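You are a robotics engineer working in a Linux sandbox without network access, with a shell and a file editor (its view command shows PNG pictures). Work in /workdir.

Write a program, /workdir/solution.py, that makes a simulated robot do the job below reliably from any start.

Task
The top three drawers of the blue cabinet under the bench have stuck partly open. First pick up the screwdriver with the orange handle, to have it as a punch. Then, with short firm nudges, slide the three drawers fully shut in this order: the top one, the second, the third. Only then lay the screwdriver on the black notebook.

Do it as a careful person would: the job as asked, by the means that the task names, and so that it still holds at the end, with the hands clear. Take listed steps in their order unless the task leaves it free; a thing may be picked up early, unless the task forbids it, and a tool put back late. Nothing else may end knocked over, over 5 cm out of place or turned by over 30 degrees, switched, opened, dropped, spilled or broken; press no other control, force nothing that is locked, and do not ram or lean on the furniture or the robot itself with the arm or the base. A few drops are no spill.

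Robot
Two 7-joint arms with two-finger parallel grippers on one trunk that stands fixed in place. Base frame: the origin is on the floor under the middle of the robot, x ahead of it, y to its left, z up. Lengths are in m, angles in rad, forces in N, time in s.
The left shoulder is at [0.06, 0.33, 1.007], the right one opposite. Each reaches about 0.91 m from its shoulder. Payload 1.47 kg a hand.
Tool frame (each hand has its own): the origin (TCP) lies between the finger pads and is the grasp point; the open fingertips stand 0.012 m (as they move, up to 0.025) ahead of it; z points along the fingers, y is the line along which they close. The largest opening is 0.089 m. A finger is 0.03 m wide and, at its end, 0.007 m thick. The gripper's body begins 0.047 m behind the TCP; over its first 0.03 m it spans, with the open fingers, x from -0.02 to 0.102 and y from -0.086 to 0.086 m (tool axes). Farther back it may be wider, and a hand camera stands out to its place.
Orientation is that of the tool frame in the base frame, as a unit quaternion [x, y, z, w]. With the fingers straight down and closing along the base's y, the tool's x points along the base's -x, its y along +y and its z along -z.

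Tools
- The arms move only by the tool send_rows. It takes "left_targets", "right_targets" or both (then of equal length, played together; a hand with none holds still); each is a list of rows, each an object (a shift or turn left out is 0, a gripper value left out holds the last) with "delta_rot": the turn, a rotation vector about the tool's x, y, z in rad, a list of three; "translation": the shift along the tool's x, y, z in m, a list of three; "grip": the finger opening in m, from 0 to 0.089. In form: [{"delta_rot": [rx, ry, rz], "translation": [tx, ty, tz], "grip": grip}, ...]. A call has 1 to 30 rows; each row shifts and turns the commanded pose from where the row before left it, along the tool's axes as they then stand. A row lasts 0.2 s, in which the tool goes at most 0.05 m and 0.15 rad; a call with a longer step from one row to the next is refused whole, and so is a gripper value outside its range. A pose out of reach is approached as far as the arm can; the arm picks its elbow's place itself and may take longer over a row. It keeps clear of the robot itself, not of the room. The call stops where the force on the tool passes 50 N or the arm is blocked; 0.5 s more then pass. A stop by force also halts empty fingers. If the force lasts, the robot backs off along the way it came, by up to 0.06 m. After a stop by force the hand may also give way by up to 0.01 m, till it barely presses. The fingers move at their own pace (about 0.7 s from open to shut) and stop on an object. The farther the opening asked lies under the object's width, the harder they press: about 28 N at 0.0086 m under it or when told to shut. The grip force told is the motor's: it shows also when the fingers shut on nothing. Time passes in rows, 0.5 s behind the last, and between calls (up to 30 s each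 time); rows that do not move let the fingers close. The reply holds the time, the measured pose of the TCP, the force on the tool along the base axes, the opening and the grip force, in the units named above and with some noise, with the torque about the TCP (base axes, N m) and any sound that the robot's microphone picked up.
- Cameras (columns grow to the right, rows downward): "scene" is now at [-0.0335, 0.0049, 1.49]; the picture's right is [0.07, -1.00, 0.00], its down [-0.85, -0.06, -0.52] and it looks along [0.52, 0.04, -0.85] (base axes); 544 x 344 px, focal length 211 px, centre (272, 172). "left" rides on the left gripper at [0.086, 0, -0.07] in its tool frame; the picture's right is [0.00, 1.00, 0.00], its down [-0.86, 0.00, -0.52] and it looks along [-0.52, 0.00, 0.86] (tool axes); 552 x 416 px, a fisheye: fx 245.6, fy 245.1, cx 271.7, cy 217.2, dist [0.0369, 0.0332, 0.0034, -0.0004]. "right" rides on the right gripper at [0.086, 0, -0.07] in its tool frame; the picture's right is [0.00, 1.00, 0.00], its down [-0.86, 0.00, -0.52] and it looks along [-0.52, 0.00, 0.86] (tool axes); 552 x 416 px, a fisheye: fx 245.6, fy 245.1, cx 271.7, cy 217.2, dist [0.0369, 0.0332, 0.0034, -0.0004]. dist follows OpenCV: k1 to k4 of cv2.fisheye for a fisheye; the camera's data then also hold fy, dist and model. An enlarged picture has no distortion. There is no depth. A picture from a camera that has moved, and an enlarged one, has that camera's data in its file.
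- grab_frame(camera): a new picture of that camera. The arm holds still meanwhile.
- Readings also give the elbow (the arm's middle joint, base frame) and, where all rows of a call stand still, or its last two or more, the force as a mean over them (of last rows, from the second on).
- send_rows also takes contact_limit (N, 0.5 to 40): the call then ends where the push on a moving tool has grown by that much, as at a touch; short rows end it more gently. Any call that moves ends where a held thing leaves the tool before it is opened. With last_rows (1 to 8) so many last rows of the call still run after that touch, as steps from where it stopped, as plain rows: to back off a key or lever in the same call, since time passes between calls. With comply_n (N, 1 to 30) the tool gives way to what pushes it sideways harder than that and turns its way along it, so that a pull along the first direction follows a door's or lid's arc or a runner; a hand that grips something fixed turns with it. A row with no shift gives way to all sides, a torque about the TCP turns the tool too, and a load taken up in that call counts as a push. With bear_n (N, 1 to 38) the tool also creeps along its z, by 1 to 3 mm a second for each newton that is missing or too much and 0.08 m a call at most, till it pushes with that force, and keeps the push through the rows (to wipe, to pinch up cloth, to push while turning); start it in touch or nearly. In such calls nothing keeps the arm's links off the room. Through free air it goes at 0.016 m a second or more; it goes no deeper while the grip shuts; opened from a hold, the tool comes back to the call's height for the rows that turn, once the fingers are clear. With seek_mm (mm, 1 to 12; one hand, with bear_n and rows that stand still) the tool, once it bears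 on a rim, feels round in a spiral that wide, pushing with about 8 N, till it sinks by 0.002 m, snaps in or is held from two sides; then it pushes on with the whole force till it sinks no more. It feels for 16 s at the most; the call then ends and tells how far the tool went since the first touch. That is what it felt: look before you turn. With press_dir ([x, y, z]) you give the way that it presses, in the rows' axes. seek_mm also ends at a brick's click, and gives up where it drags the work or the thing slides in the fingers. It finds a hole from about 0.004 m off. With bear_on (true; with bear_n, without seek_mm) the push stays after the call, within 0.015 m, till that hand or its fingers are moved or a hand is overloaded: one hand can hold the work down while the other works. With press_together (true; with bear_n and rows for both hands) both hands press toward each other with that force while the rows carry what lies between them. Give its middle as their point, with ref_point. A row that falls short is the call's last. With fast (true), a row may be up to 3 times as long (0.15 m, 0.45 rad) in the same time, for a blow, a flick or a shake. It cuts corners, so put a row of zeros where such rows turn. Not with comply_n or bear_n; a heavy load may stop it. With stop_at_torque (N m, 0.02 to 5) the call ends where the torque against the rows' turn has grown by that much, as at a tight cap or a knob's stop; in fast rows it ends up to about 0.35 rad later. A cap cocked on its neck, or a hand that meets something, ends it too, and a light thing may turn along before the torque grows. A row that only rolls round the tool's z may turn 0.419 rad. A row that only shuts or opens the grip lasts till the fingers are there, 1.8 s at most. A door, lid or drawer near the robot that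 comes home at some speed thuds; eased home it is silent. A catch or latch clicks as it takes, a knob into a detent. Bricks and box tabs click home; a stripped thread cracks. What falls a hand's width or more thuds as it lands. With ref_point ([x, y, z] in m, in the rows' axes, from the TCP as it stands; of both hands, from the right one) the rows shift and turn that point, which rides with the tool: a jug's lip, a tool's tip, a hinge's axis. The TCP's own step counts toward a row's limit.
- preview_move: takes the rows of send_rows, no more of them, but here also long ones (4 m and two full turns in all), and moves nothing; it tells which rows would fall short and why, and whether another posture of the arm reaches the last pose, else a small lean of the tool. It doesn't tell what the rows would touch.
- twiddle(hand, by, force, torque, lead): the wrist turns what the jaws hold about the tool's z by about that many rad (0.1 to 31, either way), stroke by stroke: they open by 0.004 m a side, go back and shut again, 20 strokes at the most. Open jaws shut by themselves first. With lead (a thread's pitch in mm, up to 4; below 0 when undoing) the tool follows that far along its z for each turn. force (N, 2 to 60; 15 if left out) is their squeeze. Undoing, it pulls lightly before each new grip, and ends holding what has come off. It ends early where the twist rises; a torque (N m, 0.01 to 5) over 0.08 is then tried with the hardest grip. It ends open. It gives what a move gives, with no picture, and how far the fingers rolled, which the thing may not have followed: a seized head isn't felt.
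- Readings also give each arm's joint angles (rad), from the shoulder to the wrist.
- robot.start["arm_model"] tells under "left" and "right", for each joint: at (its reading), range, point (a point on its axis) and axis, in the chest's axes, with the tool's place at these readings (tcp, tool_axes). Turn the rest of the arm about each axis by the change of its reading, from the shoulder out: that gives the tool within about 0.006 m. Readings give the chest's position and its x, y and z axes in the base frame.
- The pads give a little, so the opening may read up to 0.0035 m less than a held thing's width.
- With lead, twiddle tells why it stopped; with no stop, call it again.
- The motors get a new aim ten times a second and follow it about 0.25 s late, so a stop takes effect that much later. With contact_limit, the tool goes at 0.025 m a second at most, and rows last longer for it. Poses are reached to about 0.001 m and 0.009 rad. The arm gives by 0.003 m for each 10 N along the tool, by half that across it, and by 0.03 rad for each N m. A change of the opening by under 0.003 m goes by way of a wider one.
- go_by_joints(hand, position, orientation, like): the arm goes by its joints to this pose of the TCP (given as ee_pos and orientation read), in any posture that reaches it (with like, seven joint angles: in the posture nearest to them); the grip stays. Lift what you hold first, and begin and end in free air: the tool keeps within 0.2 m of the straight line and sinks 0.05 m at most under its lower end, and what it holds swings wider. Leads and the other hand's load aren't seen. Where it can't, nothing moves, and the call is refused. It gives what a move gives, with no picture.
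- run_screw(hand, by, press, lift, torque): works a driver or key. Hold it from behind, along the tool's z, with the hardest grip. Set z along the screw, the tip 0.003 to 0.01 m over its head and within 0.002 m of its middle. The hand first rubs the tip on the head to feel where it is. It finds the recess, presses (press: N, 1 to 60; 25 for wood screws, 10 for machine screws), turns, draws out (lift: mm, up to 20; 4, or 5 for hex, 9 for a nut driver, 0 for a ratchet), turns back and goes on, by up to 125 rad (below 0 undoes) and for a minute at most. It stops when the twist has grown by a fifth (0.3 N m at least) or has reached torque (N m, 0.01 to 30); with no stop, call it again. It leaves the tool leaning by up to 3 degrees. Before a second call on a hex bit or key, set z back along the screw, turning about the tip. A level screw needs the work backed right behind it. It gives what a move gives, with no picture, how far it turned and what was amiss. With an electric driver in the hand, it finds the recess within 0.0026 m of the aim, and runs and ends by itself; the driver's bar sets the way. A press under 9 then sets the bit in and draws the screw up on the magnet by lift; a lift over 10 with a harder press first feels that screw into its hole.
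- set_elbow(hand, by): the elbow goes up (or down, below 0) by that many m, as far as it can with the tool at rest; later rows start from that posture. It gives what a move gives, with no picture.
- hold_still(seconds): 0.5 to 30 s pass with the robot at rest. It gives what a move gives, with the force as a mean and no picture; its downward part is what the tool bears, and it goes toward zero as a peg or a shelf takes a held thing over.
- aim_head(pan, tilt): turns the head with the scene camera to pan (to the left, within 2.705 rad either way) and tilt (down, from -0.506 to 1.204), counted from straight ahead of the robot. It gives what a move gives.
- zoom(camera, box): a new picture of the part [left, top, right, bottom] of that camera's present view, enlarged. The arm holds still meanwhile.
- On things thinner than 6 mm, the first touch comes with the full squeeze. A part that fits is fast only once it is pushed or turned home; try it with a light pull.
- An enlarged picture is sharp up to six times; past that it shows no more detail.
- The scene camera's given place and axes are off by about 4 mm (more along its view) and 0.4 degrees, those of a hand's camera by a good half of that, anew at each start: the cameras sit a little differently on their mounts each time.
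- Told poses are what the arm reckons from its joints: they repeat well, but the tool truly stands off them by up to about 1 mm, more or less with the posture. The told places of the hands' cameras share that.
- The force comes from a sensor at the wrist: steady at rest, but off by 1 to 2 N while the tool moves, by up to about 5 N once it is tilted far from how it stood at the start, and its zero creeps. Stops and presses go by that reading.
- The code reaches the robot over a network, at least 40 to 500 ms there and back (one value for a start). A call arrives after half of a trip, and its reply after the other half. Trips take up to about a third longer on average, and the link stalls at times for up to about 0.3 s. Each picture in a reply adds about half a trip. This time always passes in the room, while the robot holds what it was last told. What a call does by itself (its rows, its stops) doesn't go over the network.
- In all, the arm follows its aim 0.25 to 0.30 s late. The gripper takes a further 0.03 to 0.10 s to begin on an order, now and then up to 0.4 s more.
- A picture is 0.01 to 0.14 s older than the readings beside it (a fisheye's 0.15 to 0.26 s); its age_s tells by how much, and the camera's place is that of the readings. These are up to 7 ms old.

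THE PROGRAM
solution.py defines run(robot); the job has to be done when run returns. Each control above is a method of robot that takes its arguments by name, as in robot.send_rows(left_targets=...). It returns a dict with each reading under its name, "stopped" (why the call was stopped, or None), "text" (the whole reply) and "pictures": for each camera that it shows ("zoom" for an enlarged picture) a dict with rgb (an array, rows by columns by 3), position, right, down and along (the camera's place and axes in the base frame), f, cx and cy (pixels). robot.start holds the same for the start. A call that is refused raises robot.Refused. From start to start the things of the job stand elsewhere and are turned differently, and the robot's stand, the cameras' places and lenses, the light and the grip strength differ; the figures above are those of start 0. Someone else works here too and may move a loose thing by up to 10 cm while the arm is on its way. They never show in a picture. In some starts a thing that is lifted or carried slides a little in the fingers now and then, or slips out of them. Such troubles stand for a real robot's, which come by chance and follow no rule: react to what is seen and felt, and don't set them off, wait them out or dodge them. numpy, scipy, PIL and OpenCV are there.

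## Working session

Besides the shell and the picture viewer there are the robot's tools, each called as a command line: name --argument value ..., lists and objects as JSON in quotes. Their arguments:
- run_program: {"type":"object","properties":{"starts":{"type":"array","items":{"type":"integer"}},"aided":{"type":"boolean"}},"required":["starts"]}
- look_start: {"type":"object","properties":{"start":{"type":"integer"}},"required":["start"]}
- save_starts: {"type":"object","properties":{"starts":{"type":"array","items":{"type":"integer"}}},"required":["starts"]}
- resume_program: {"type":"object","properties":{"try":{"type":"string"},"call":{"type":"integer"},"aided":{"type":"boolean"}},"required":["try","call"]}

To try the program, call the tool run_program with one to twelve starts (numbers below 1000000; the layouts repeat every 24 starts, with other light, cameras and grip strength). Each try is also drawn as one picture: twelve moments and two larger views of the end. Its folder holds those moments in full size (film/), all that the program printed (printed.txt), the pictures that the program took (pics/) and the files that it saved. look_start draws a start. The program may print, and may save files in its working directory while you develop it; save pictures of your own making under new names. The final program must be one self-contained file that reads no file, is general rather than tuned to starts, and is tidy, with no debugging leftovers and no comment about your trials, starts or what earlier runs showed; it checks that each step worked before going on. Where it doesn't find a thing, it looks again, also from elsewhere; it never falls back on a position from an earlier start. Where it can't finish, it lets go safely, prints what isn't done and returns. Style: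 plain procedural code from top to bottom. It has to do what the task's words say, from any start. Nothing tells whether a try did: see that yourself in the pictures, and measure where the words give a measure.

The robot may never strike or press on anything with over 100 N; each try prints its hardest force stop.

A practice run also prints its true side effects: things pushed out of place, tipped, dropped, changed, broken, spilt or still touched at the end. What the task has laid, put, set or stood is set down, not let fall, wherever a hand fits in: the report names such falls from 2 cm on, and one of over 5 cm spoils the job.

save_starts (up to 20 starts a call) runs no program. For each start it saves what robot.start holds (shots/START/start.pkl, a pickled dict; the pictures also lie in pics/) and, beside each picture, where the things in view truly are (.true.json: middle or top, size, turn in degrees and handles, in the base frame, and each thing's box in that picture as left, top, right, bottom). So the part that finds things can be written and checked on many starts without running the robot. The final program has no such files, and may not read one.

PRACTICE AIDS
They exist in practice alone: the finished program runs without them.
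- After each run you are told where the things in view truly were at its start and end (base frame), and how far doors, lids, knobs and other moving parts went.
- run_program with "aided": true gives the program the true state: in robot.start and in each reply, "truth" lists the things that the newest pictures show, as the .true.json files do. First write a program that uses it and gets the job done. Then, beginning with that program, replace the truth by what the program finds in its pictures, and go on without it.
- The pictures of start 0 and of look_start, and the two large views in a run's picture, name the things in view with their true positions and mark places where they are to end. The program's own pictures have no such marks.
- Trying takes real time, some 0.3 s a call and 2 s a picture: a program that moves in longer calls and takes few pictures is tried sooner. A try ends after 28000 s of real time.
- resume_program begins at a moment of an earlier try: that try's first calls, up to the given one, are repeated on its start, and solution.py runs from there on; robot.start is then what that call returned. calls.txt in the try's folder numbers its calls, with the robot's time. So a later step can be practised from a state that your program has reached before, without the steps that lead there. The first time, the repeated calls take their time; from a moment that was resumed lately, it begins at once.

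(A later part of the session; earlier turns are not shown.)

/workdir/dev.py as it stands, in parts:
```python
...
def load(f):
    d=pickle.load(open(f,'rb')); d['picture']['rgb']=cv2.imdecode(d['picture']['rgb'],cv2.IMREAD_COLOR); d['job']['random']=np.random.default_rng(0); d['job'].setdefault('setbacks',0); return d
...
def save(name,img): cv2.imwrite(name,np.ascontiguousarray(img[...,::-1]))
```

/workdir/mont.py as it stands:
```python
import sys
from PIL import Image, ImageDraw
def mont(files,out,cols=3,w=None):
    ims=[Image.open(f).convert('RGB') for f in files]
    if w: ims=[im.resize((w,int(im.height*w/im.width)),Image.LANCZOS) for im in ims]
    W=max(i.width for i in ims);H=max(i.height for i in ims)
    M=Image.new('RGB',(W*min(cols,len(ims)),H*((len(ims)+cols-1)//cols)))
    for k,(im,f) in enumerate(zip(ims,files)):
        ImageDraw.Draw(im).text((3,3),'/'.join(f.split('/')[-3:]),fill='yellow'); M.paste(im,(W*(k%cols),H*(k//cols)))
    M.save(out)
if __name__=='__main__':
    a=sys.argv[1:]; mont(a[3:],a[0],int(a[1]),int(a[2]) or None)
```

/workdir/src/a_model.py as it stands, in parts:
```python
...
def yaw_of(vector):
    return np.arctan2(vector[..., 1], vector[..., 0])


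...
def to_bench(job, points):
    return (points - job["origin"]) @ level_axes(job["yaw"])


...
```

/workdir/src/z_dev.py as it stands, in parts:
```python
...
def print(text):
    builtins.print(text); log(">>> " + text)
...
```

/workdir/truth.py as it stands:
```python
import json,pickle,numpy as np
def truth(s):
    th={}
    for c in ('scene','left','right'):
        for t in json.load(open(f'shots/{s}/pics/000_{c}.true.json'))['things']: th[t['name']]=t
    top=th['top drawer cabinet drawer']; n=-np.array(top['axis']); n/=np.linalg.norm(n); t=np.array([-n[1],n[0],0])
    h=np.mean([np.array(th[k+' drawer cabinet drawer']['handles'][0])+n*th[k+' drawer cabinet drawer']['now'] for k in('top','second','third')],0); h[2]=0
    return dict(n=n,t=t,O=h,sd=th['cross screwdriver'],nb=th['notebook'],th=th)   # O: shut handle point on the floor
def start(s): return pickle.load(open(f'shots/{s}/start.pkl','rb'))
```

```bash
cd /workdir && cat t_or.py dev.py t_data.py t_plan.py lg.sh && ls runs | tail -30 && python3 t_or.py 016/16/3 016/16/6 016/16/9 016/13/32
```

```text
from dev import *
import os
k=0
for a in sys.argv[1:]:
    r,s,n=a.split('/'); d=load(glob.glob(f'runs/{r}_start{s}/look_{int(n):03d}*')[0]); pic=d['picture']; sd=d['truth']['cross screwdriver']
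    g,c=np.array(sd['handles'][0]),np.array(sd['centre']); P=project(pic,g+np.outer([-0.05,0.06],unit(c-g)))[0]; m=P.mean(0); h=max(np.ptp(P,axis=0).max()*0.75,25)
    M=np.array([[200/h,0,200-m[0]*200/h],[0,200/h,200-m[1]*200/h]])
    o=(orangeness(pic)*255).astype(np.uint8)[...,None].repeat(3,-1)
    save(f'/tmp/q{k:02d}.png',np.vstack([cv2.warpAffine(x,M,(400,400),flags=cv2.INTER_CUBIC) for x in (pic['rgb'],o)])); k+=1
os.system(f"python3 mont.py m.png {min(k,6)} 320 "+' '.join(f'/tmp/q{i:02d}.png' for i in range(k)))
import glob,pickle,sys,time
exec(''.join(open(f'/workdir/src/{n}.py').read() for n in ('a_model','b_see','c_plan')))
np.set_printoptions(precision=3,suppress=True,linewidth=190)
def load(f):
    d=pickle.load(open(f,'rb')); d['picture']['rgb']=cv2.imdecode(d['picture']['rgb'],cv2.IMREAD_COLOR); d['job']['random']=np.random.default_rng(0); d['job'].setdefault('setbacks',0); return d
def overlay(picture,pose,scale=4,box=None):
    img=cv2.resize(picture['rgb'],None,fx=scale,fy=scale,interpolation=cv2.INTER_CUBIC).copy()
    ring = np.linspace(0, 2 * np.pi, 30, endpoint=False)[:, None, None]
    middle,axis=pose; across=unit(np.cross(axis,picture['position']-middle)); allp=[]
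    for o,outl in HANDLE_PARTS:
        along,radius=np.array(outl).T[...,None]
        P=middle+along*axis+radius*(np.cos(ring)*across+np.sin(ring)*np.cross(axis,across))
        px=(project(picture,P)[0].reshape(-1,2)+0.5)*scale-0.5; allp.append(px)
        cv2.polylines(img,[cv2.convexHull(np.round(px).astype(np.int32))],True,(0,255,0) if o else (0,120,255),1,cv2.LINE_AA)
    t=(project(picture,middle+TIP*axis)[0]+0.5)*scale; cv2.circle(img,tuple(int(x) for x in t),5,(255,0,255),1); allp.append(t[None])
    a=np.concatenate(allp); lo=np.maximum(a.min(0)-80,0).astype(int); hi=(a.max(0)+80).astype(int)
    return img[lo[1]:hi[1],lo[0]:hi[0]]
def save(name,img): cv2.imwrite(name,np.ascontiguousarray(img[...,::-1]))
exec(open("dev.py").read())
pat=sys.argv[1]; what=sys.argv[2]
for f in sorted(sum((glob.glob(f'runs/{p}/look*') for p in pat.split(',')),[])):
    d=load(f); job,pic,T,who=d['job'],d['picture'],d['truth'],d['who']; name=f[5:].replace('_start','/').replace('look_','')[:-4]
    sd=T.get('cross screwdriver')
    if what=='sd' and not job['holder'] and who!='see_hold':
        r=find_screwdriver(job,pic)
        if r is None: print(name,'None',sd and sd['handles'])
        elif sd:
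            e=(r[0]-sd['handles'][0])*1000; a=np.degrees(wrap(yaw_of(r[1])-np.radians(sd['yaw'])))
            if len(sys.argv)>3 or np.abs(e).max()>(8 if who=='overview' else 3.5) or abs(a)>(5 if who=='overview' else 2): print(name,e,round(a,1))
        else: print(name,'FALSE',r)
    if what=='open' and who=='overview':
        refine_edge(job,[pic]); r=find_openings(job,pic); t=np.array([T[k+' drawer cabinet drawer']['now'] if k+' drawer cabinet drawer' in T else np.nan for k in DRAWERS])
        if r is None or not np.nanmax(np.abs(r-t))<0.005 or len(sys.argv)>3: print(name,r,t,to_bench(job,pic['position']))
    if what=='book' and who in('overview','lay_on_notebook'):
        r=find_notebook(job,pic); t=T.get('notebook')
        if r is None: print(name,'None')
        elif t:
            e=(r[0]-t['centre'])[:2]*1000; a=(np.degrees(r[1])-t['yaw'])%180-90
            if len(sys.argv)>3 or np.abs(e).max()>(18 if who=='overview' else 6) or abs(a)>4: print(name,e,round(a,1))
        else: print(name,'FALSE',r)
    if what=='hold' and who=='see_hold' and sd:
        p,R=pose_now(job,d['hand']); g,c=np.array(sd['handles'][0]),np.array(sd['centre']); a=unit(c-g)@R; m=(g-p)@R
        way=np.sign(job['hold'][1][0]); pt=np.arctan2(a[2],way*a[0])+REST_PITCH
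        r=find_hold(job,pic,d['hand'],job['hold'])
        if r is None: print(name,'None',m*1000,np.degrees(pt).round())
        else:
            ta=unit(np.array([way*np.cos(pt),a[1],np.sin(pt)])); e=tip_of(r)-tip_of((m,ta))
            print(name,int(way),f'pitch {np.degrees(pt):.0f} err {np.degrees(np.arctan2(r[1][2],way*r[1][0])-pt):.1f}',((r[0]-m)*1000).round(1),f'tip along {e@ta*1000:.1f} across {e@np.cross(ta,[0,way,0])*1000:.1f} side {e[1]*1000:.1f} ({tip_of((m,ta))[1]*1000:.1f})')
import time,sys
exec(open('src/a_model.py').read()+open('src/b_see.py').read()+open('src/c_plan.py').read())
from truth import *
np.set_printoptions(precision=2,suppress=True,linewidth=190)
def mkjob(s):
    d=start(s);T=truth(s)
    job=dict(reading=dict(d),arms={h:build_arm(d,h) for h in HANDS},holder=None,hold=None,openings=np.array([.08,.1,.12]),shut=np.zeros(3,bool),setbacks=0,random=np.random.default_rng(0))
    job['origin']=T['O']-0.023*T['n']; job['yaw']=yaw_of(T['n'])
    job['book']=(np.array([*T['nb']['centre'][:2],BENCH_TOP+BOOK_THICK]),np.radians(T['nb']['yaw']+90))
    job['lying']=(np.array([*T['sd']['handles'][0][:2],BENCH_TOP+REST_HEIGHT]),heading(np.radians(T['sd']['yaw']),REST_PITCH))
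    return job
def setq(job,h,q):
    p,R=tool_pose(job['arms'][h],q); job['reading'].update({h+'_joint angles':q,h+'_ee_pos':p,h+'_orientation':Rotation.from_matrix(R).as_quat()})
if __name__=='__main__':
  for s in (range(24) if len(sys.argv)<2 else map(int,sys.argv[1:])):
    job=mkjob(s);t0=time.time()
    g=choose_grasp(job);t1=time.time()
    if g is None: print(s,'none');continue
    h,way,tilt=g;pk=plan_pick(job,*g,job['lying']);hold=pk['hold']
    def desc(k):
        r=plan_nudges(job,h,hold,k)
        if 'index' not in r: return 'none'
        R=level_axes(job['yaw']).T@r['rotation']; a=R@hold[1]
        return f"{r['cost']:.1f}(hz{abs(R[2,1]):.2f} side{np.degrees(np.arcsin(R[0,1])):.0f} lev{np.degrees(np.cross(a,R[:,1])[0]):.0f} v{to_bench(job,r['end']+r['rotation']@tip_of(hold))[1]:.2f})"
    print(s,h,way,round(np.degrees(tilt-REST_PITCH)),f"pick {pk['cost']:.1f} lean {pk['lean']}",*map(desc,range(3)),f"lay {plan_laying(job,h,hold)['cost']:.1f}",f'{t1-t0:.1f}s')
#!/bin/sh
grep -v 'command joints\|plan_path' /workdir/runs/$1/log.txt | sed 's/  */ /g; s/np.float64//' | cut -c1-170
006_start11
007_start11
008_start11
009_start14
010_start11
011_start11
012_start0
012_start14
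012_start19
012_start2
012_start3
012_start7
013_start14
014_start14
014_start19
014_start3
014_start7
015_start3
016_start1
016_start10
016_start12
016_start13
016_start15
016_start16
016_start3
016_start4
016_start5
016_start6
016_start8
016_start9
```

View /workdir/m.png

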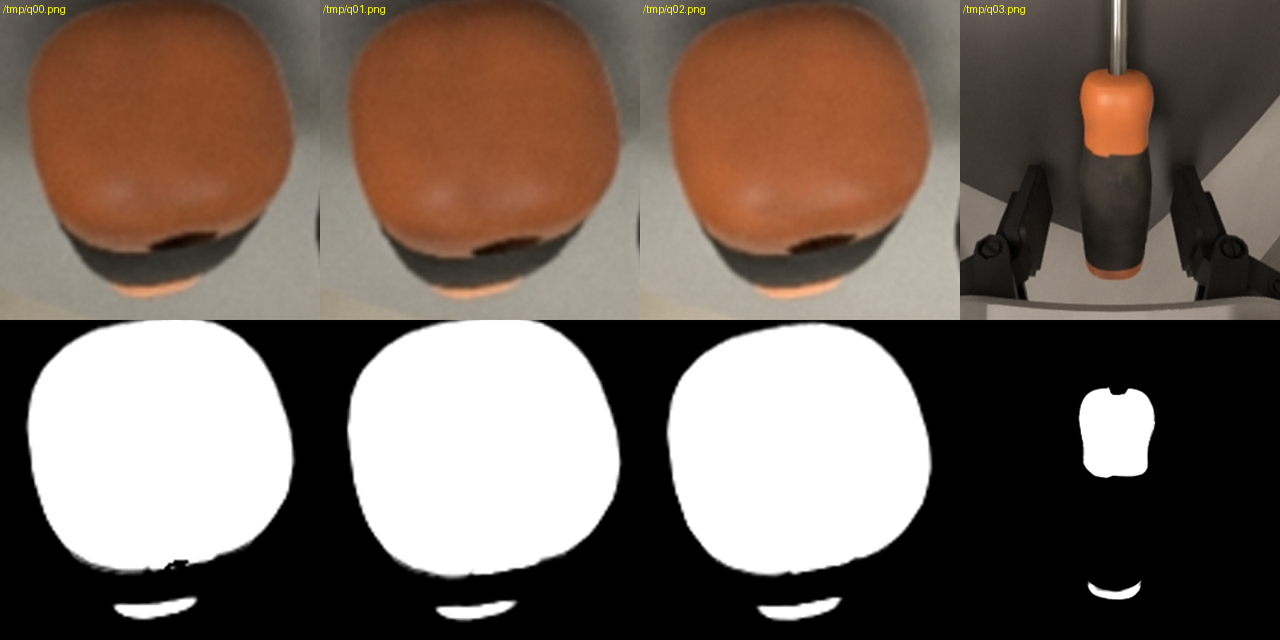

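```bash
cd /workdir && cat truth.py && python3 - <<'E'
import json,glob
import numpy as np
exec(open('src/a_model.py').read())
from truth import *
for s in (0,5,15):
    T=truth(s); job={'origin':T['O']-0.023*T['n'],'yaw':yaw_of(T['n'])}
    seen={}
    for f in glob.glob(f'shots/{s}/**/*.true.json',recursive=True):
        j=json.load(open(f))
        L=j if isinstance(j,list) else j.get('things',j)
        for t in L:
            seen[t['name']]=t
    print('start',s)
    for n,t in seen.items():
        p=t.get('centre',t.get('top'))
        print('  ',n,np.round(to_bench(job,np.array(p)),3) if p and len(p)==3 else p,t.get('size'),t.get('yaw'))
E
```

```text
import json,pickle,numpy as np
def truth(s):
    th={}
    for c in ('scene','left','right'):
        for t in json.load(open(f'shots/{s}/pics/000_{c}.true.json'))['things']: th[t['name']]=t
    top=th['top drawer cabinet drawer']; n=-np.array(top['axis']); n/=np.linalg.norm(n); t=np.array([-n[1],n[0],0])
    h=np.mean([np.array(th[k+' drawer cabinet drawer']['handles'][0])+n*th[k+' drawer cabinet drawer']['now'] for k in('top','second','third')],0); h[2]=0
    return dict(n=n,t=t,O=h,sd=th['cross screwdriver'],nb=th['notebook'],th=th)   # O: shut handle point on the floor
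def start(s): return pickle.load(open(f'shots/{s}/start.pkl','rb'))
start 0
   cross screwdriver [ 0.064 -0.01   0.915] [0.204, 0.034, 0.031] 3.0
   top drawer cabinet drawer [0.113 0.    0.706] None None
   second drawer cabinet drawer [0.093 0.    0.634] None None
   third drawer cabinet drawer [0.073 0.    0.562] None None
   notebook [0.127 0.245 0.906] [0.155, 0.21, 0.013] -31.0
start 5
   cross screwdriver [ 0.125 -0.025  0.915] [0.204, 0.034, 0.031] -80.0
   top drawer cabinet drawer [0.113 0.    0.706] None None
   second drawer cabinet drawer [0.093 0.    0.634] None None
   third drawer cabinet drawer [0.073 0.    0.562] None None
   notebook [0.12  0.367 0.906] [0.155, 0.21, 0.013] 30.0
   bath timer dial [ 0.312 -0.265  0.97 ] None None
   parts scale tare button [ 0.299 -0.14   0.919] None None
start 15
   cross screwdriver [0.095 0.009 0.915] [0.204, 0.034, 0.031] 30.0
   top drawer cabinet drawer [0.113 0.    0.706] None None
   second drawer cabinet drawer [0.093 0.    0.634] None None
   third drawer cabinet drawer [ 0.073 -0.     0.562] None None
   notebook [0.15  0.32  0.906] [0.155, 0.21, 0.013] 105.0
   bath timer dial [ 0.312 -0.265  0.97 ] None None
   parts scale tare button [ 0.299 -0.14   0.919] None None
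   bath start button [ 0.312 -0.37   0.965] None None
```

```bash
cd /workdir && ./lg.sh 016_start13 | head -150
```

```text
[ 6.6 #0] travel left cost 0.34 at [-0.234 0.711 1.22 ] q [-0.167 -0.277 -0.68 1.508 -0.179 1.847 1.465] (0.0s)
[ 8.1 #0] travel right cost 0.06 at [-0.144 0.05 1.217] q [ 1.02 -0.258 0.03 1.679 -0.321 1.529 -2.104] (0.0s)
[ 8.1 #1] find_openings [0.079 0.099 0.119] eye [-0.245 0.051 1.25 ] origin [ 0.475 -0.052 0. ] yaw -0.02 (0.0s)
[ 8.1 #1] find_notebook [0.15 0.29 0.913] 66 err [-5.922 -1.86 ] -0.3 (0.9s)
[ 8.1 #1] centre_cabinet True origin [ 0.475 -0.061 0. ] (0.0s)
[ 8.1 #1] find_screwdriver [0.187 0.084 0.915] -176 err [-0.204 -2.933 0. ] -0.8 (0.2s)
[ 8.1 #1] choose_grasp ('left', -1, (-0.1967993877991494)) (9.9s)
[ 25.1 #1] travel right cost 0.33 at [-0.225 -0.599 1.22 ] q [-0.166 -0.278 -0.678 1.509 -0.18 1.847 1.467] (0.0s)
[ 29.0 #1] travel left cost 0.29 at [0.172 0.083 1.018] q [ 0.557 0.491 -0.039 1.302 -0.141 1.135 0.644] (0.0s)
[ 29.0 #2] find_screwdriver [0.185 0.084 0.915] -176 err [-2.808 -2.737 0. ] -1.0 (0.3s)
[ 33.6 #2] command left [0.181 0.085 0.929] F [0.1, 0.1, 0.0] gap 0.0602 (0.0s)
[ 33.6 #3] find_screwdriver [0.187 0.088 0.915] -176 err [-0.324 0.473 0. ] -1.2 (0.3s)
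[ 35.8 #4] find_hold mid [-0.695 0. 19.485] pitch -11.6 true mid [ 2.853 0.385 15.252] pitch -11.2 y -0.02 0.08 0.1 0.12 (0.2s)
[ 38.7 #5] find_hold mid [ 1.036 -0. 14.338] pitch -11.9 true mid [ 3.124 -0.092 15.532] pitch -11.2 y 0.00 0.08 0.1 0.12 (0.2s)
[ 38.7 #5] plan_nudges 0 cost 0.62 axis [ 0.966 0. -0.259] fingers [-0.197 -0.979 0.057] hinge load -0.00 (0.2s)
[ 53.6 #5] travel left cost 0.62 at [-0.225 0.134 0.776] q [-1.307 1.4 0.826 2.692 0.385 0.592 2.339] (2.0s)
[ 53.6 #6] find_hold mid [-1.094 -0. 15.705] pitch -12.6 true mid [ 1.672 -0.118 14.646] pitch -12.0 y -0.01 0.08 0.1 0.12 (0.2s)
[ 56.6 #7] find_hold mid [-1.509 -0. 16.122] pitch -12.9 true mid [ 1.203 -0.909 14.033] pitch -11.0 y -0.01 0.061 0.1 0.12 (0.2s)
[ 59.8 #8] find_hold mid [-0.75 -0. 15.64] pitch -12.6 true mid [ 2.427 -0.644 14.499] pitch -11.0 y 0.00 0.0374 0.1 0.12 (0.2s)
[ 62.7 #8] command left [-0.147 0.133 0.777] F [0.0, 0.1, -1.0] gap 0.0323 heard: click (0.0s)
[ 66.7 #8] command left [-0.123 0.133 0.778] F [-3.4, 0.9, -0.7] gap 0.0323 (0.0s)
[ 67.7 #8] plan_nudges 1 cost 2.03 axis [ 0.866 0. -0.5 ] fingers [-0.188 -0.976 0.112] hinge load -0.00 (0.2s)
[ 71.0 #8] travel left cost 2.03 at [-0.23 0.195 0.742] q [-1.327 1.322 0.651 2.564 0.342 0.867 2.49 ] (0.2s)
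[ 71.0 #9] find_hold mid [-0.313 -0. 15.215] pitch -12.4 true mid [ 1.44 -0.456 14.462] pitch -12.0 y -0.01 -0.0 0.1 0.12 (0.2s)
[ 74.1 #10] find_hold mid [ 0.34 -0. 14.902] pitch -11.5 true mid [ 1.963 -0.375 14.055] pitch -10.8 y 0.01 -0.0 0.0832 0.12 (0.2s)
[ 77.0 #11] find_hold mid [-0.003 -0. 15.353] pitch -11.9 true mid [ 2.29 -0.961 14.16 ] pitch -10.1 y 0.02 -0.0 0.0599 0.12 (0.1s)
[ 80.3 #12] find_hold mid [ 0.429 -0. 14.828] pitch -11.0 true mid [ 2.359 -0.443 13.457] pitch -10.1 y 0.03 -0.0 0.0358 0.12 (0.1s)
[ 86.9 #12] command left [-0.103 0.198 0.747] F [-3.5, 0.8, -0.2] gap 0.0326 heard: click (0.0s)
[ 88.0 #12] plan_nudges 2 cost 1.34 axis [1. 0. 0.] fingers [-0.19 -0.924 0.331] hinge load -0.00 (0.2s)
[ 97.5 #12] travel left cost 1.34 at [-0.271 0.254 0.588] q [-0.913 1.717 0.212 1.853 0.469 1.431 1.476] (1.5s)
[ 97.5 #13] find_hold mid [-0.496 -0. 16.264] pitch -11.0 true mid [ 2.785 0.537 15.149] pitch -9.8 y 0.04 -0.0 0.0004 0.12 (0.2s)
[ 101.2 #14] find_hold mid [-1.108 -0. 17.111] pitch -12.1 true mid [ 2.669 0.676 14.49 ] pitch -9.3 y 0.03 -0.0 0.0004 0.1024 (0.2s)
[ 104.2 #15] find_hold mid [-1.277 -0. 17.656] pitch -13.0 true mid [ 2.838 0.555 14.773] pitch -11.1 y 0.02 -0.0 0.0004 0.0796 (0.1s)
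[ 107.5 #16] find_hold mid [-0.975 -0. 17.898] pitch -13.5 true mid [ 2.778 0.301 14.759] pitch -11.3 y 0.03 -0.0 0.0004 0.0554 (0.2s)
[ 110.4 #17] find_hold mid [-2.438 -0. 18.011] pitch -14.4 true mid [ 2.46 0.228 14.311] pitch -10.4 y 0.03 -0.0 0.0004 0.0343 (0.2s)
[ 117.1 #17] command left [-0.127 0.247 0.587] F [-0.9, 0.0, -0.9] gap 0.0323 heard: click (0.0s)
[ 128.9 #17] go_to halved 2 (0.0s)
[ 131.3 #17] go_to halved 2 (0.0s)
>>> Looking from elsewhere: the screwdriver slipped out of the fingers.
[ 135.9 #17] travel left cost 0.14 at [-0.144 0.3 1.217] q [ 1.133 -0.873 -0.268 2.054 -0.51 1.68 -2.331] (0.0s)
[ 135.9 #18] find_openings [ 0.001 -0.002 -0.001] eye [-0.257 0.3 1.251] origin [ 0.484 -0.061 0. ] yaw -0.06 (0.0s)
[ 135.9 #18] find_notebook [0.151 0.303 0.913] 66 err [3.655 2. ] 0.0 (1.1s)
[ 135.9 #18] find_screwdriver [0.172 0.307 0.928] -104 err [ 7.158 0.761 -1. ] 3.7 (0.2s)
[ 135.9 #18] choose_grasp ('left', 1, (0.065)) (0.6s)
[ 142.5 #18] travel left cost 0.46 at [0.172 0.307 1.029] q [ 0.519 0.507 -0.55 1.251 0.258 1.453 -1.825] (0.0s)
[ 142.5 #19] find_screwdriver [0.167 0.311 0.928] -104 err [ 2.034 4.408 -1. ] 3.5 (0.2s)
[ 147.6 #19] command left [0.167 0.311 0.939] F [0.1, -0.1, 0.0] gap 0.0602 (0.0s)
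[ 147.6 #20] find_screwdriver [0.167 0.309 0.928] -105 err [ 2.158 2.979 -1. ] 3.2 (0.2s)
[ 149.8 #21] find_hold mid [-0.34 0. 13.624] pitch 3.4 true mid [ 5.205 -0.277 10.092] pitch 7.6 y 0.07 -0.0 0.0004 -0.0 (0.2s)
[ 151.9 #22] find_hold mid [-0.7 -0. 11.893] pitch 6.5 true mid [ 6.345 -0.379 9.974] pitch 9.6 y 0.08 -0.0 0.0004 -0.0 (0.2s)
[ 153.7 #22] travel left cost 0.28 at [0.144 0.361 1.03 ] q [ 0.487 0.359 -0.57 1.457 0.244 1.381 -1.56 ] (0.0s)
[ 153.7 #23] find_notebook [0.145 0.31 0.913] 65 err [-1.907 8.791] -0.8 (1.0s)
[ 153.7 #24] find_hold mid [-0.884 -0. 12.366] pitch 6.5 true mid [ 5.767 -0.321 10.3 ] pitch 9.6 y 0.05 -0.0 0.0004 -0.0 (0.2s)
[ 160.3 #24] command left [0.139 0.365 0.939] F [0.5, -0.4, 0.1] gap 0.0294 stopped in row 14 (0.0s)
[ 163.0 #25] find_screwdriver [0.139 0.362 0.928] -85 err [-0.315 3.971 -1. ] 2.9 (0.2s)
[ 165.1 #25] travel left cost 0.10 at [-0.144 0.05 1.217] q [ 1.03 -0.221 0.027 1.643 -0.323 1.528 -2.102] (0.0s)
[ 165.1 #26] find_openings [0.033 0.031 0.026] eye [-0.25 0.05 1.252] origin [ 0.484 -0.061 0. ] yaw -0.29 (0.0s)
[ 165.1 #26] find_notebook [0.15 0.3 0.913] 66 err [ 5.062 -1.904] -0.0 (0.9s)
[ 165.1 #26] find_screwdriver [0.146 0.358 0.928] -87 err [ 8.488 -0.626 -1. ] 1.1 (0.2s)
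[ 165.1 #26] choose_grasp ('left', 1, (0.065)) (4.3s)
[ 174.1 #26] travel left cost 0.40 at [0.146 0.358 1.029] q [ 0.509 0.381 -0.577 1.431 0.208 1.39 -1.588] (0.0s)
[ 174.1 #27] find_screwdriver [0.138 0.362 0.928] -85 err [ 0.638 3.667 -1. ] 3.3 (0.3s)
[ 179.2 #27] command left [0.137 0.363 0.939] F [0.5, 0.1, 0.0] gap 0.0595 (0.0s)
[ 179.2 #28] find_screwdriver [0.138 0.363 0.928] -85 err [ 0.803 4.051 -1. ] 2.7 (0.2s)
[ 181.0 #29] find_hold mid [-0.92 0. 13.152] pitch 2.3 true mid [ 4.309 -0.295 10.274] pitch 7.5 y 0.08 -0.0 0.0004 -0.0 (0.2s)
>>> Trying again: the screwdriver slipped out of the fingers.
>>> Looking from elsewhere: a move was stopped (left hand): the held thing left the tool; the commanded pose is now the measured one.
[ 186.3 #29] travel left cost 0.15 at [-0.144 0.3 1.217] q [ 1.126 -0.854 -0.288 2.044 -0.513 1.66 -2.355] (0.0s)
[ 186.3 #30] find_openings [ 0.001 -0. 0. ] eye [-0.246 0.302 1.251] origin [ 0.483 -0.061 0. ] yaw 0.04 (0.0s)
[ 186.3 #30] find_notebook [0.151 0.303 0.913] 66 err [1.013 2.163] 0.0 (1.0s)
[ 186.3 #30] find_screwdriver [0.14 0.367 0.928] -81 err [ 2.824 0.883 -1. ] 6.1 (0.2s)
[ 186.3 #30] choose_grasp ('left', 1, (0.065)) (4.1s)
[ 195.4 #30] travel left cost 0.45 at [0.14 0.367 1.029] q [ 0.514 0.344 -0.585 1.481 0.191 1.374 -1.493] (0.0s)
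[ 195.4 #31] find_screwdriver [0.138 0.369 0.928] -83 err [ 0.135 3.276 -1. ] 4.1 (0.2s)
[ 199.7 #31] command left [0.138 0.37 0.938] F [0.2, -0.2, -0.1] gap 0.0602 (0.0s)
[ 199.7 #32] find_screwdriver None (0.1s)
>>> Trying again: the fingers did not come down round the handle.
[ 203.3 #32] travel left cost 0.39 at [-0.144 0.05 1.217] q [ 1.033 -0.222 0.027 1.644 -0.324 1.53 -2.098] (0.0s)
[ 203.3 #33] find_openings [ 0. -0.001 -0.001] eye [-0.25 0.05 1.251] origin [ 0.483 -0.061 0. ] yaw 0.04 (0.0s)
[ 203.3 #33] find_notebook [0.15 0.302 0.913] 66 err [0.822 0.878] 0.4 (1.0s)
[ 203.3 #33] find_screwdriver [0.142 0.367 0.928] -86 err [ 4.741 1.094 -1. ] 1.3 (0.2s)
[ 203.3 #33] choose_grasp ('left', -1, (-0.1967993877991494)) (4.3s)
[ 216.1 #33] travel left cost 0.60 at [0.143 0.351 1.031] q [ 0.908 0.557 -1.034 1.395 0.212 1.447 1.566] (0.0s)
[ 216.1 #34] find_screwdriver [0.136 0.365 0.928] -83 err [-0.93 -0.515 -1. ] 3.8 (0.3s)
[ 220.5 #34] command left [0.137 0.362 0.943] F [0.2, -0.2, -0.2] gap 0.0602 (0.0s)
[ 220.5 #35] find_screwdriver [0.137 0.364 0.928] -83 err [-0.795 -1.833 -1. ] 3.8 (0.3s)
[ 222.2 #36] find_hold mid [-3.584 0. 18.076] pitch -12.8 true mid [-0.577 0.079 14.352] pitch -7.4 y -0.06 -0.0 0.0004 -0.0 (0.2s)
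[ 224.3 #37] find_hold mid [-3.461 0. 14.968] pitch -12.7 true mid [-0.429 0.509 14.076] pitch -7.3 y -0.06 -0.0 0.0004 -0.0 (0.2s)
[ 224.3 #37] plan_nudges 0 cost 0.39 axis [1. 0. 0.] fingers [-0.22 -0.975 -0.002] hinge load -0.00 (0.2s)
[ 236.2 #37] travel left cost 0.39 at [-0.156 0.135 0.736] q [-1.165 1.484 0.867 2.422 0.306 0.654 2.202] (0.4s)
[ 239.4 #37] command left [-0.139 0.136 0.736] F [-0.8, 0.2, -1.0] gap 0.0291 stopped in row 8 ( (0.0s)
[ 240.4 #37] plan_nudges 1 cost 0.21 axis [1. 0. 0.] fingers [-0.22 -0.975 -0.002] hinge load -0.00 (0.2s)
[ 245.3 #37] travel left cost 0.21 at [-0.155 0.195 0.664] q [-1.169 1.524 0.697 2.222 0.223 0.849 2.124] (0.2s)
[ 248.8 #37] command left [-0.137 0.195 0.664] F [-0.4, 0.2, -0.9] gap 0.0291 stopped in row 10 (0.0s)
[ 249.9 #37] plan_nudges 2 cost 0.22 axis [1. 0. 0.] fingers [-0.22 -0.975 -0.002] hinge load -0.00 (0.2s)
[ 253.3 #37] travel left cost 0.22 at [-0.155 0.195 0.592] q [-0.851 1.546 0.513 1.979 0.535 0.991 1.824] (0.2s)
[ 256.8 #37] command left [-0.137 0.195 0.593] F [-0.6, -0.2, -1.3] gap 0.0291 stopped in row 10 (0.0s)
[ 271.0 #37] travel left cost 0.37 at [-0.144 0.05 1.217] q [ 0.146 -0.322 0.708 1.654 -0.077 1.482 -2.289] (1.2s)
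[ 271.0 #38] find_openings [ 0.002 -0.001 -0.001] eye [-0.25 0.05 1.252] origin [ 0.483 -0.061 0. ] yaw -0.09 (0.0s)
[ 271.0 #38] find_notebook [0.15 0.303 0.913] 66 err [1.47 1.419] -0.3 (1.0s)
[ 274.2 #38] travel left cost 0.18 at [0.116 0.278 1.032] q [-0.293 0.522 0.61 1.225 -0.067 1.66 -2.246] (0.0s)
[ 274.2 #39] find_notebook [0.145 0.304 0.913] 67 err [-3.78 2.488] 1.0 (0.9s)
[ 274.2 #40] find_hold mid [ 1.044 0. 16.587] pitch 4.8 true mid [ 4.806 -0.543 16.415] pitch 8.1 y -0.06 -0.0 -0.0 -0.0 (0.2s)
>>> Trying again: the notebook or the screwdriver has shifted.
[ 277.2 #40] travel left cost 0.05 at [0.1 0.27 1.035] q [-0.304 0.226 0.612 1.614 -0.148 1.332 -2.175] (0.0s)
[ 277.2 #41] find_notebook [0.148 0.304 0.913] 65 err [-0.955 3.189] -0.6 (1.1s)
[ 277.2 #42] find_hold mid [ 0.755 0. 17.687] pitch 8.3 true mid [ 4.817 -0.337 16.919] pitch 12.9 y -0.07 -0.0 -0.0 -0.0 (0.2s)
[ 283.6 #42] command left [0.102 0.27 0.948] F [0.1, -0.3, 0.7] gap 0.0291 stopped in row 13 (0.0s)
[ 286.3 #43] find_screwdriver [0.104 0.267 0.928] 37 err [ 2.215 2.28 -1. ] 3.0 (0.2s)
[ 289.0 #43] travel left cost 0.06 at [-0.144 0.05 1.217] q [ 0.144 -0.324 0.707 1.655 -0.075 1.481 -2.294] (0.0s)
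[ 289.0 #44] find_openings [ 0.001 -0.002 -0.002] eye [-0.249 0.051 1.25 ] origin [ 0.484 -0.061 0. ] yaw -0.12 (0.0s)
[ 289.0 #44] find_notebook [0.151 0.302 0.913] 65 err [3.922 0.397] -1.3 (1.0s)
[ 289.0 #44] find_screwdriver [0.108 0.267 0.928] 37 err [ 7.896 1.584 -1. ] 2.9 (0.3s)
>>> Done: the three drawers are shut and the screwdriver lies on the notebook.
```

```bash
cd /workdir && cat t_prof.py; python3 - <<'E'
from dev import *
for n in (26,33):
    d=load(glob.glob(f'runs/016_start13/look_{n:03d}*')[0]); save(f'/tmp/o{n}.png',cv2.resize(d['picture']['rgb'],None,fx=1.5,fy=1.5))
E
python3 mont.py m.png 2 828 /tmp/o26.png /tmp/o33.png; python3 t_data.py '016*,014*,015*' open
```

```text
from dev import *
import os
rows=[]
for a in sys.argv[1:]:
    r,s,n=a.split('/'); d=load(glob.glob(f'runs/{r}_start{s}/look_{int(n):03d}*')[0]); job,pic,T=d['job'],d['picture'],d['truth']
    refine_edge(job,[pic])
    t=np.array([T[k+' drawer cabinet drawer']['now'] if k+' drawer cabinet drawer' in T else np.nan for k in DRAWERS])
    eye_u, _, eye_z = to_bench(job, pic["position"])
    slopes = np.arange((0.05 - eye_u) / (eye_z - 0.775), (-0.2 - eye_u) / (eye_z - 0.55), -0.001)
    slope, v = np.meshgrid(slopes, np.linspace(-0.35, 0.35, 300), indexing="ij")
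    P=from_bench(job, eye_u + slope * (eye_z - 0.66), v, 0.66)
    img=np.stack([np.nan_to_num(sample(job,pic,pic['rgb'][...,c],P)) for c in range(3)],-1)
    img=(255*(img/255)**0.6).astype(np.uint8)
    L=log_colours(pic); prof=[np.nanmedian(sample(job,pic,L[...,c],P)[:,55:245],1) for c in range(3)]
    pl=np.full((len(slopes),160,3),255,np.uint8)
    for c in (0,2):
        pts=np.stack([np.nan_to_num(prof[c]-2)*45,np.arange(len(slopes))],-1).astype(np.int32); cv2.polylines(pl,[pts],False,(255,0,0) if c==0 else (0,0,255))
    for o,h in zip(t,LIP_MIDDLE):
        if np.isfinite(o):
            for hh,col in ((h+0.009,(0,200,0)),(h-0.009,(200,200,0))):
                y=int(round((slopes[0]-(LIP_SHUT-o-eye_u)/(eye_z-hh))/0.001)); cv2.line(pl,(0,y),(25,y),col); cv2.line(img,(0,y),(20,y),col)
    im=np.hstack([img,pl]); im=np.vstack([im,np.zeros((max(0,520-len(im)),460,3),np.uint8)])[:520].copy()
    cv2.putText(im,f'{a} {t}',(3,510),0,0.45,(255,255,0)); rows.append(im)
while len(rows)%4: rows.append(rows[0]*0)
save('m.png',np.vstack([np.hstack(rows[i:i+4]) for i in range(0,len(rows),4)]))
014/14/033_overview [ 0.01  -0.001  0.   ] [ 0. -0. -0.] [-0.257  0.129  1.25 ]
014/19/017_overview [0.01  0.    0.003] [ 0. -0. -0.] [-0.247 -0.03   1.25 ]
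014/19/021_overview [ 0.01   0.001 -0.   ] [ 0. -0. -0.] [-0.251 -0.027  1.25 ]
014/3/024_overview [-0.    -0.     0.008] [ 0. -0. -0.] [-0.25   0.22   1.169]
016/1/018_overview [0.    0.008 0.   ] [ 0. -0. -0.] [-0.258  0.05   1.251]
016/13/026_overview [0.033 0.031 0.026] [-0.  0. -0.] [-0.25   0.05   1.252]
016/3/025_overview [ 0.01  -0.    -0.003] [ 0. -0. -0.] [-0.253  0.05   1.25 ]
016/6/023_overview [0.013 0.003 0.001] [ 0. -0. -0.] [-0.247  0.127  1.172]
016/6/027_overview [0.002 0.014 0.   ] [ 0. -0. -0.] [-0.309  0.051  1.171]
```

View /workdir/m.png

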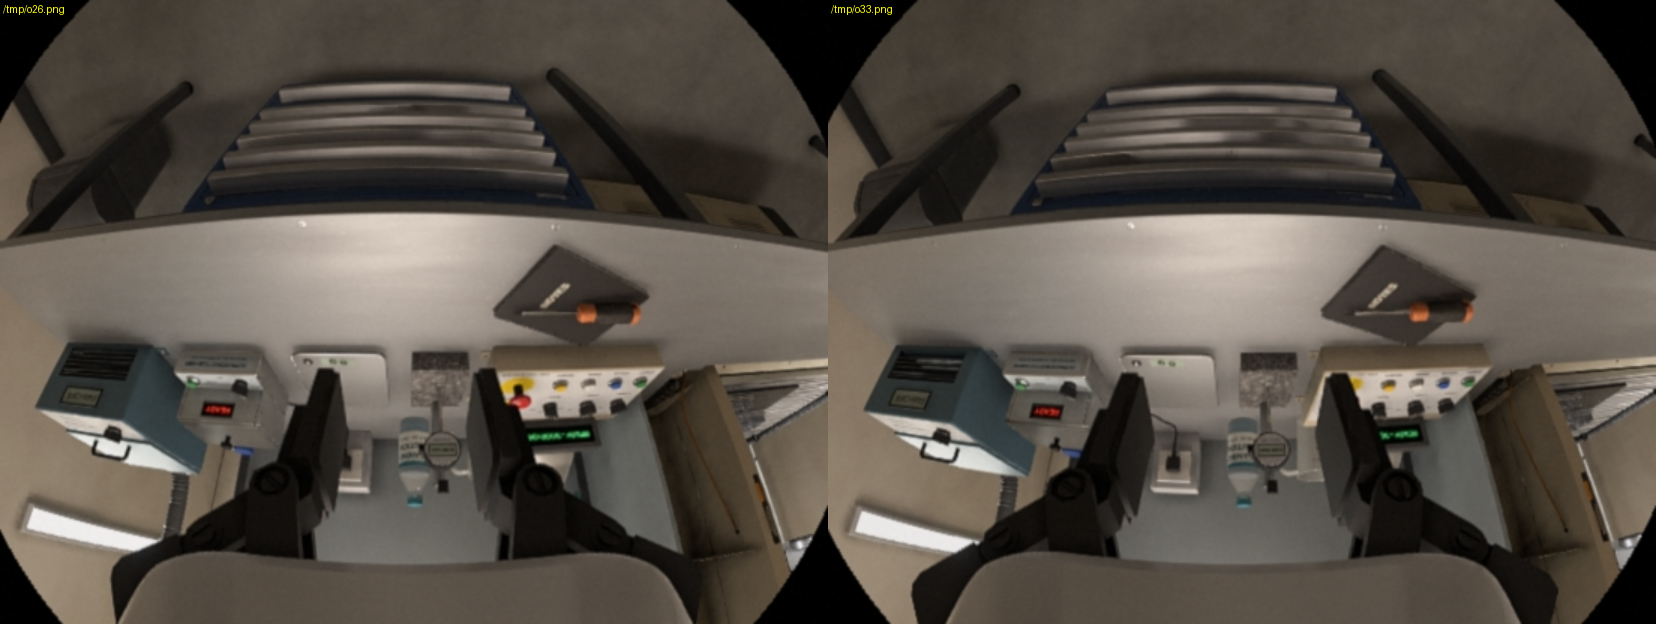

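```bash
cd /workdir && python3 t_prof.py 016/13/26 016/13/33 016/6/23 016/6/27 014/19/17 016/3/25 016/1/18 016/13/1
```

```text
(no output)
```

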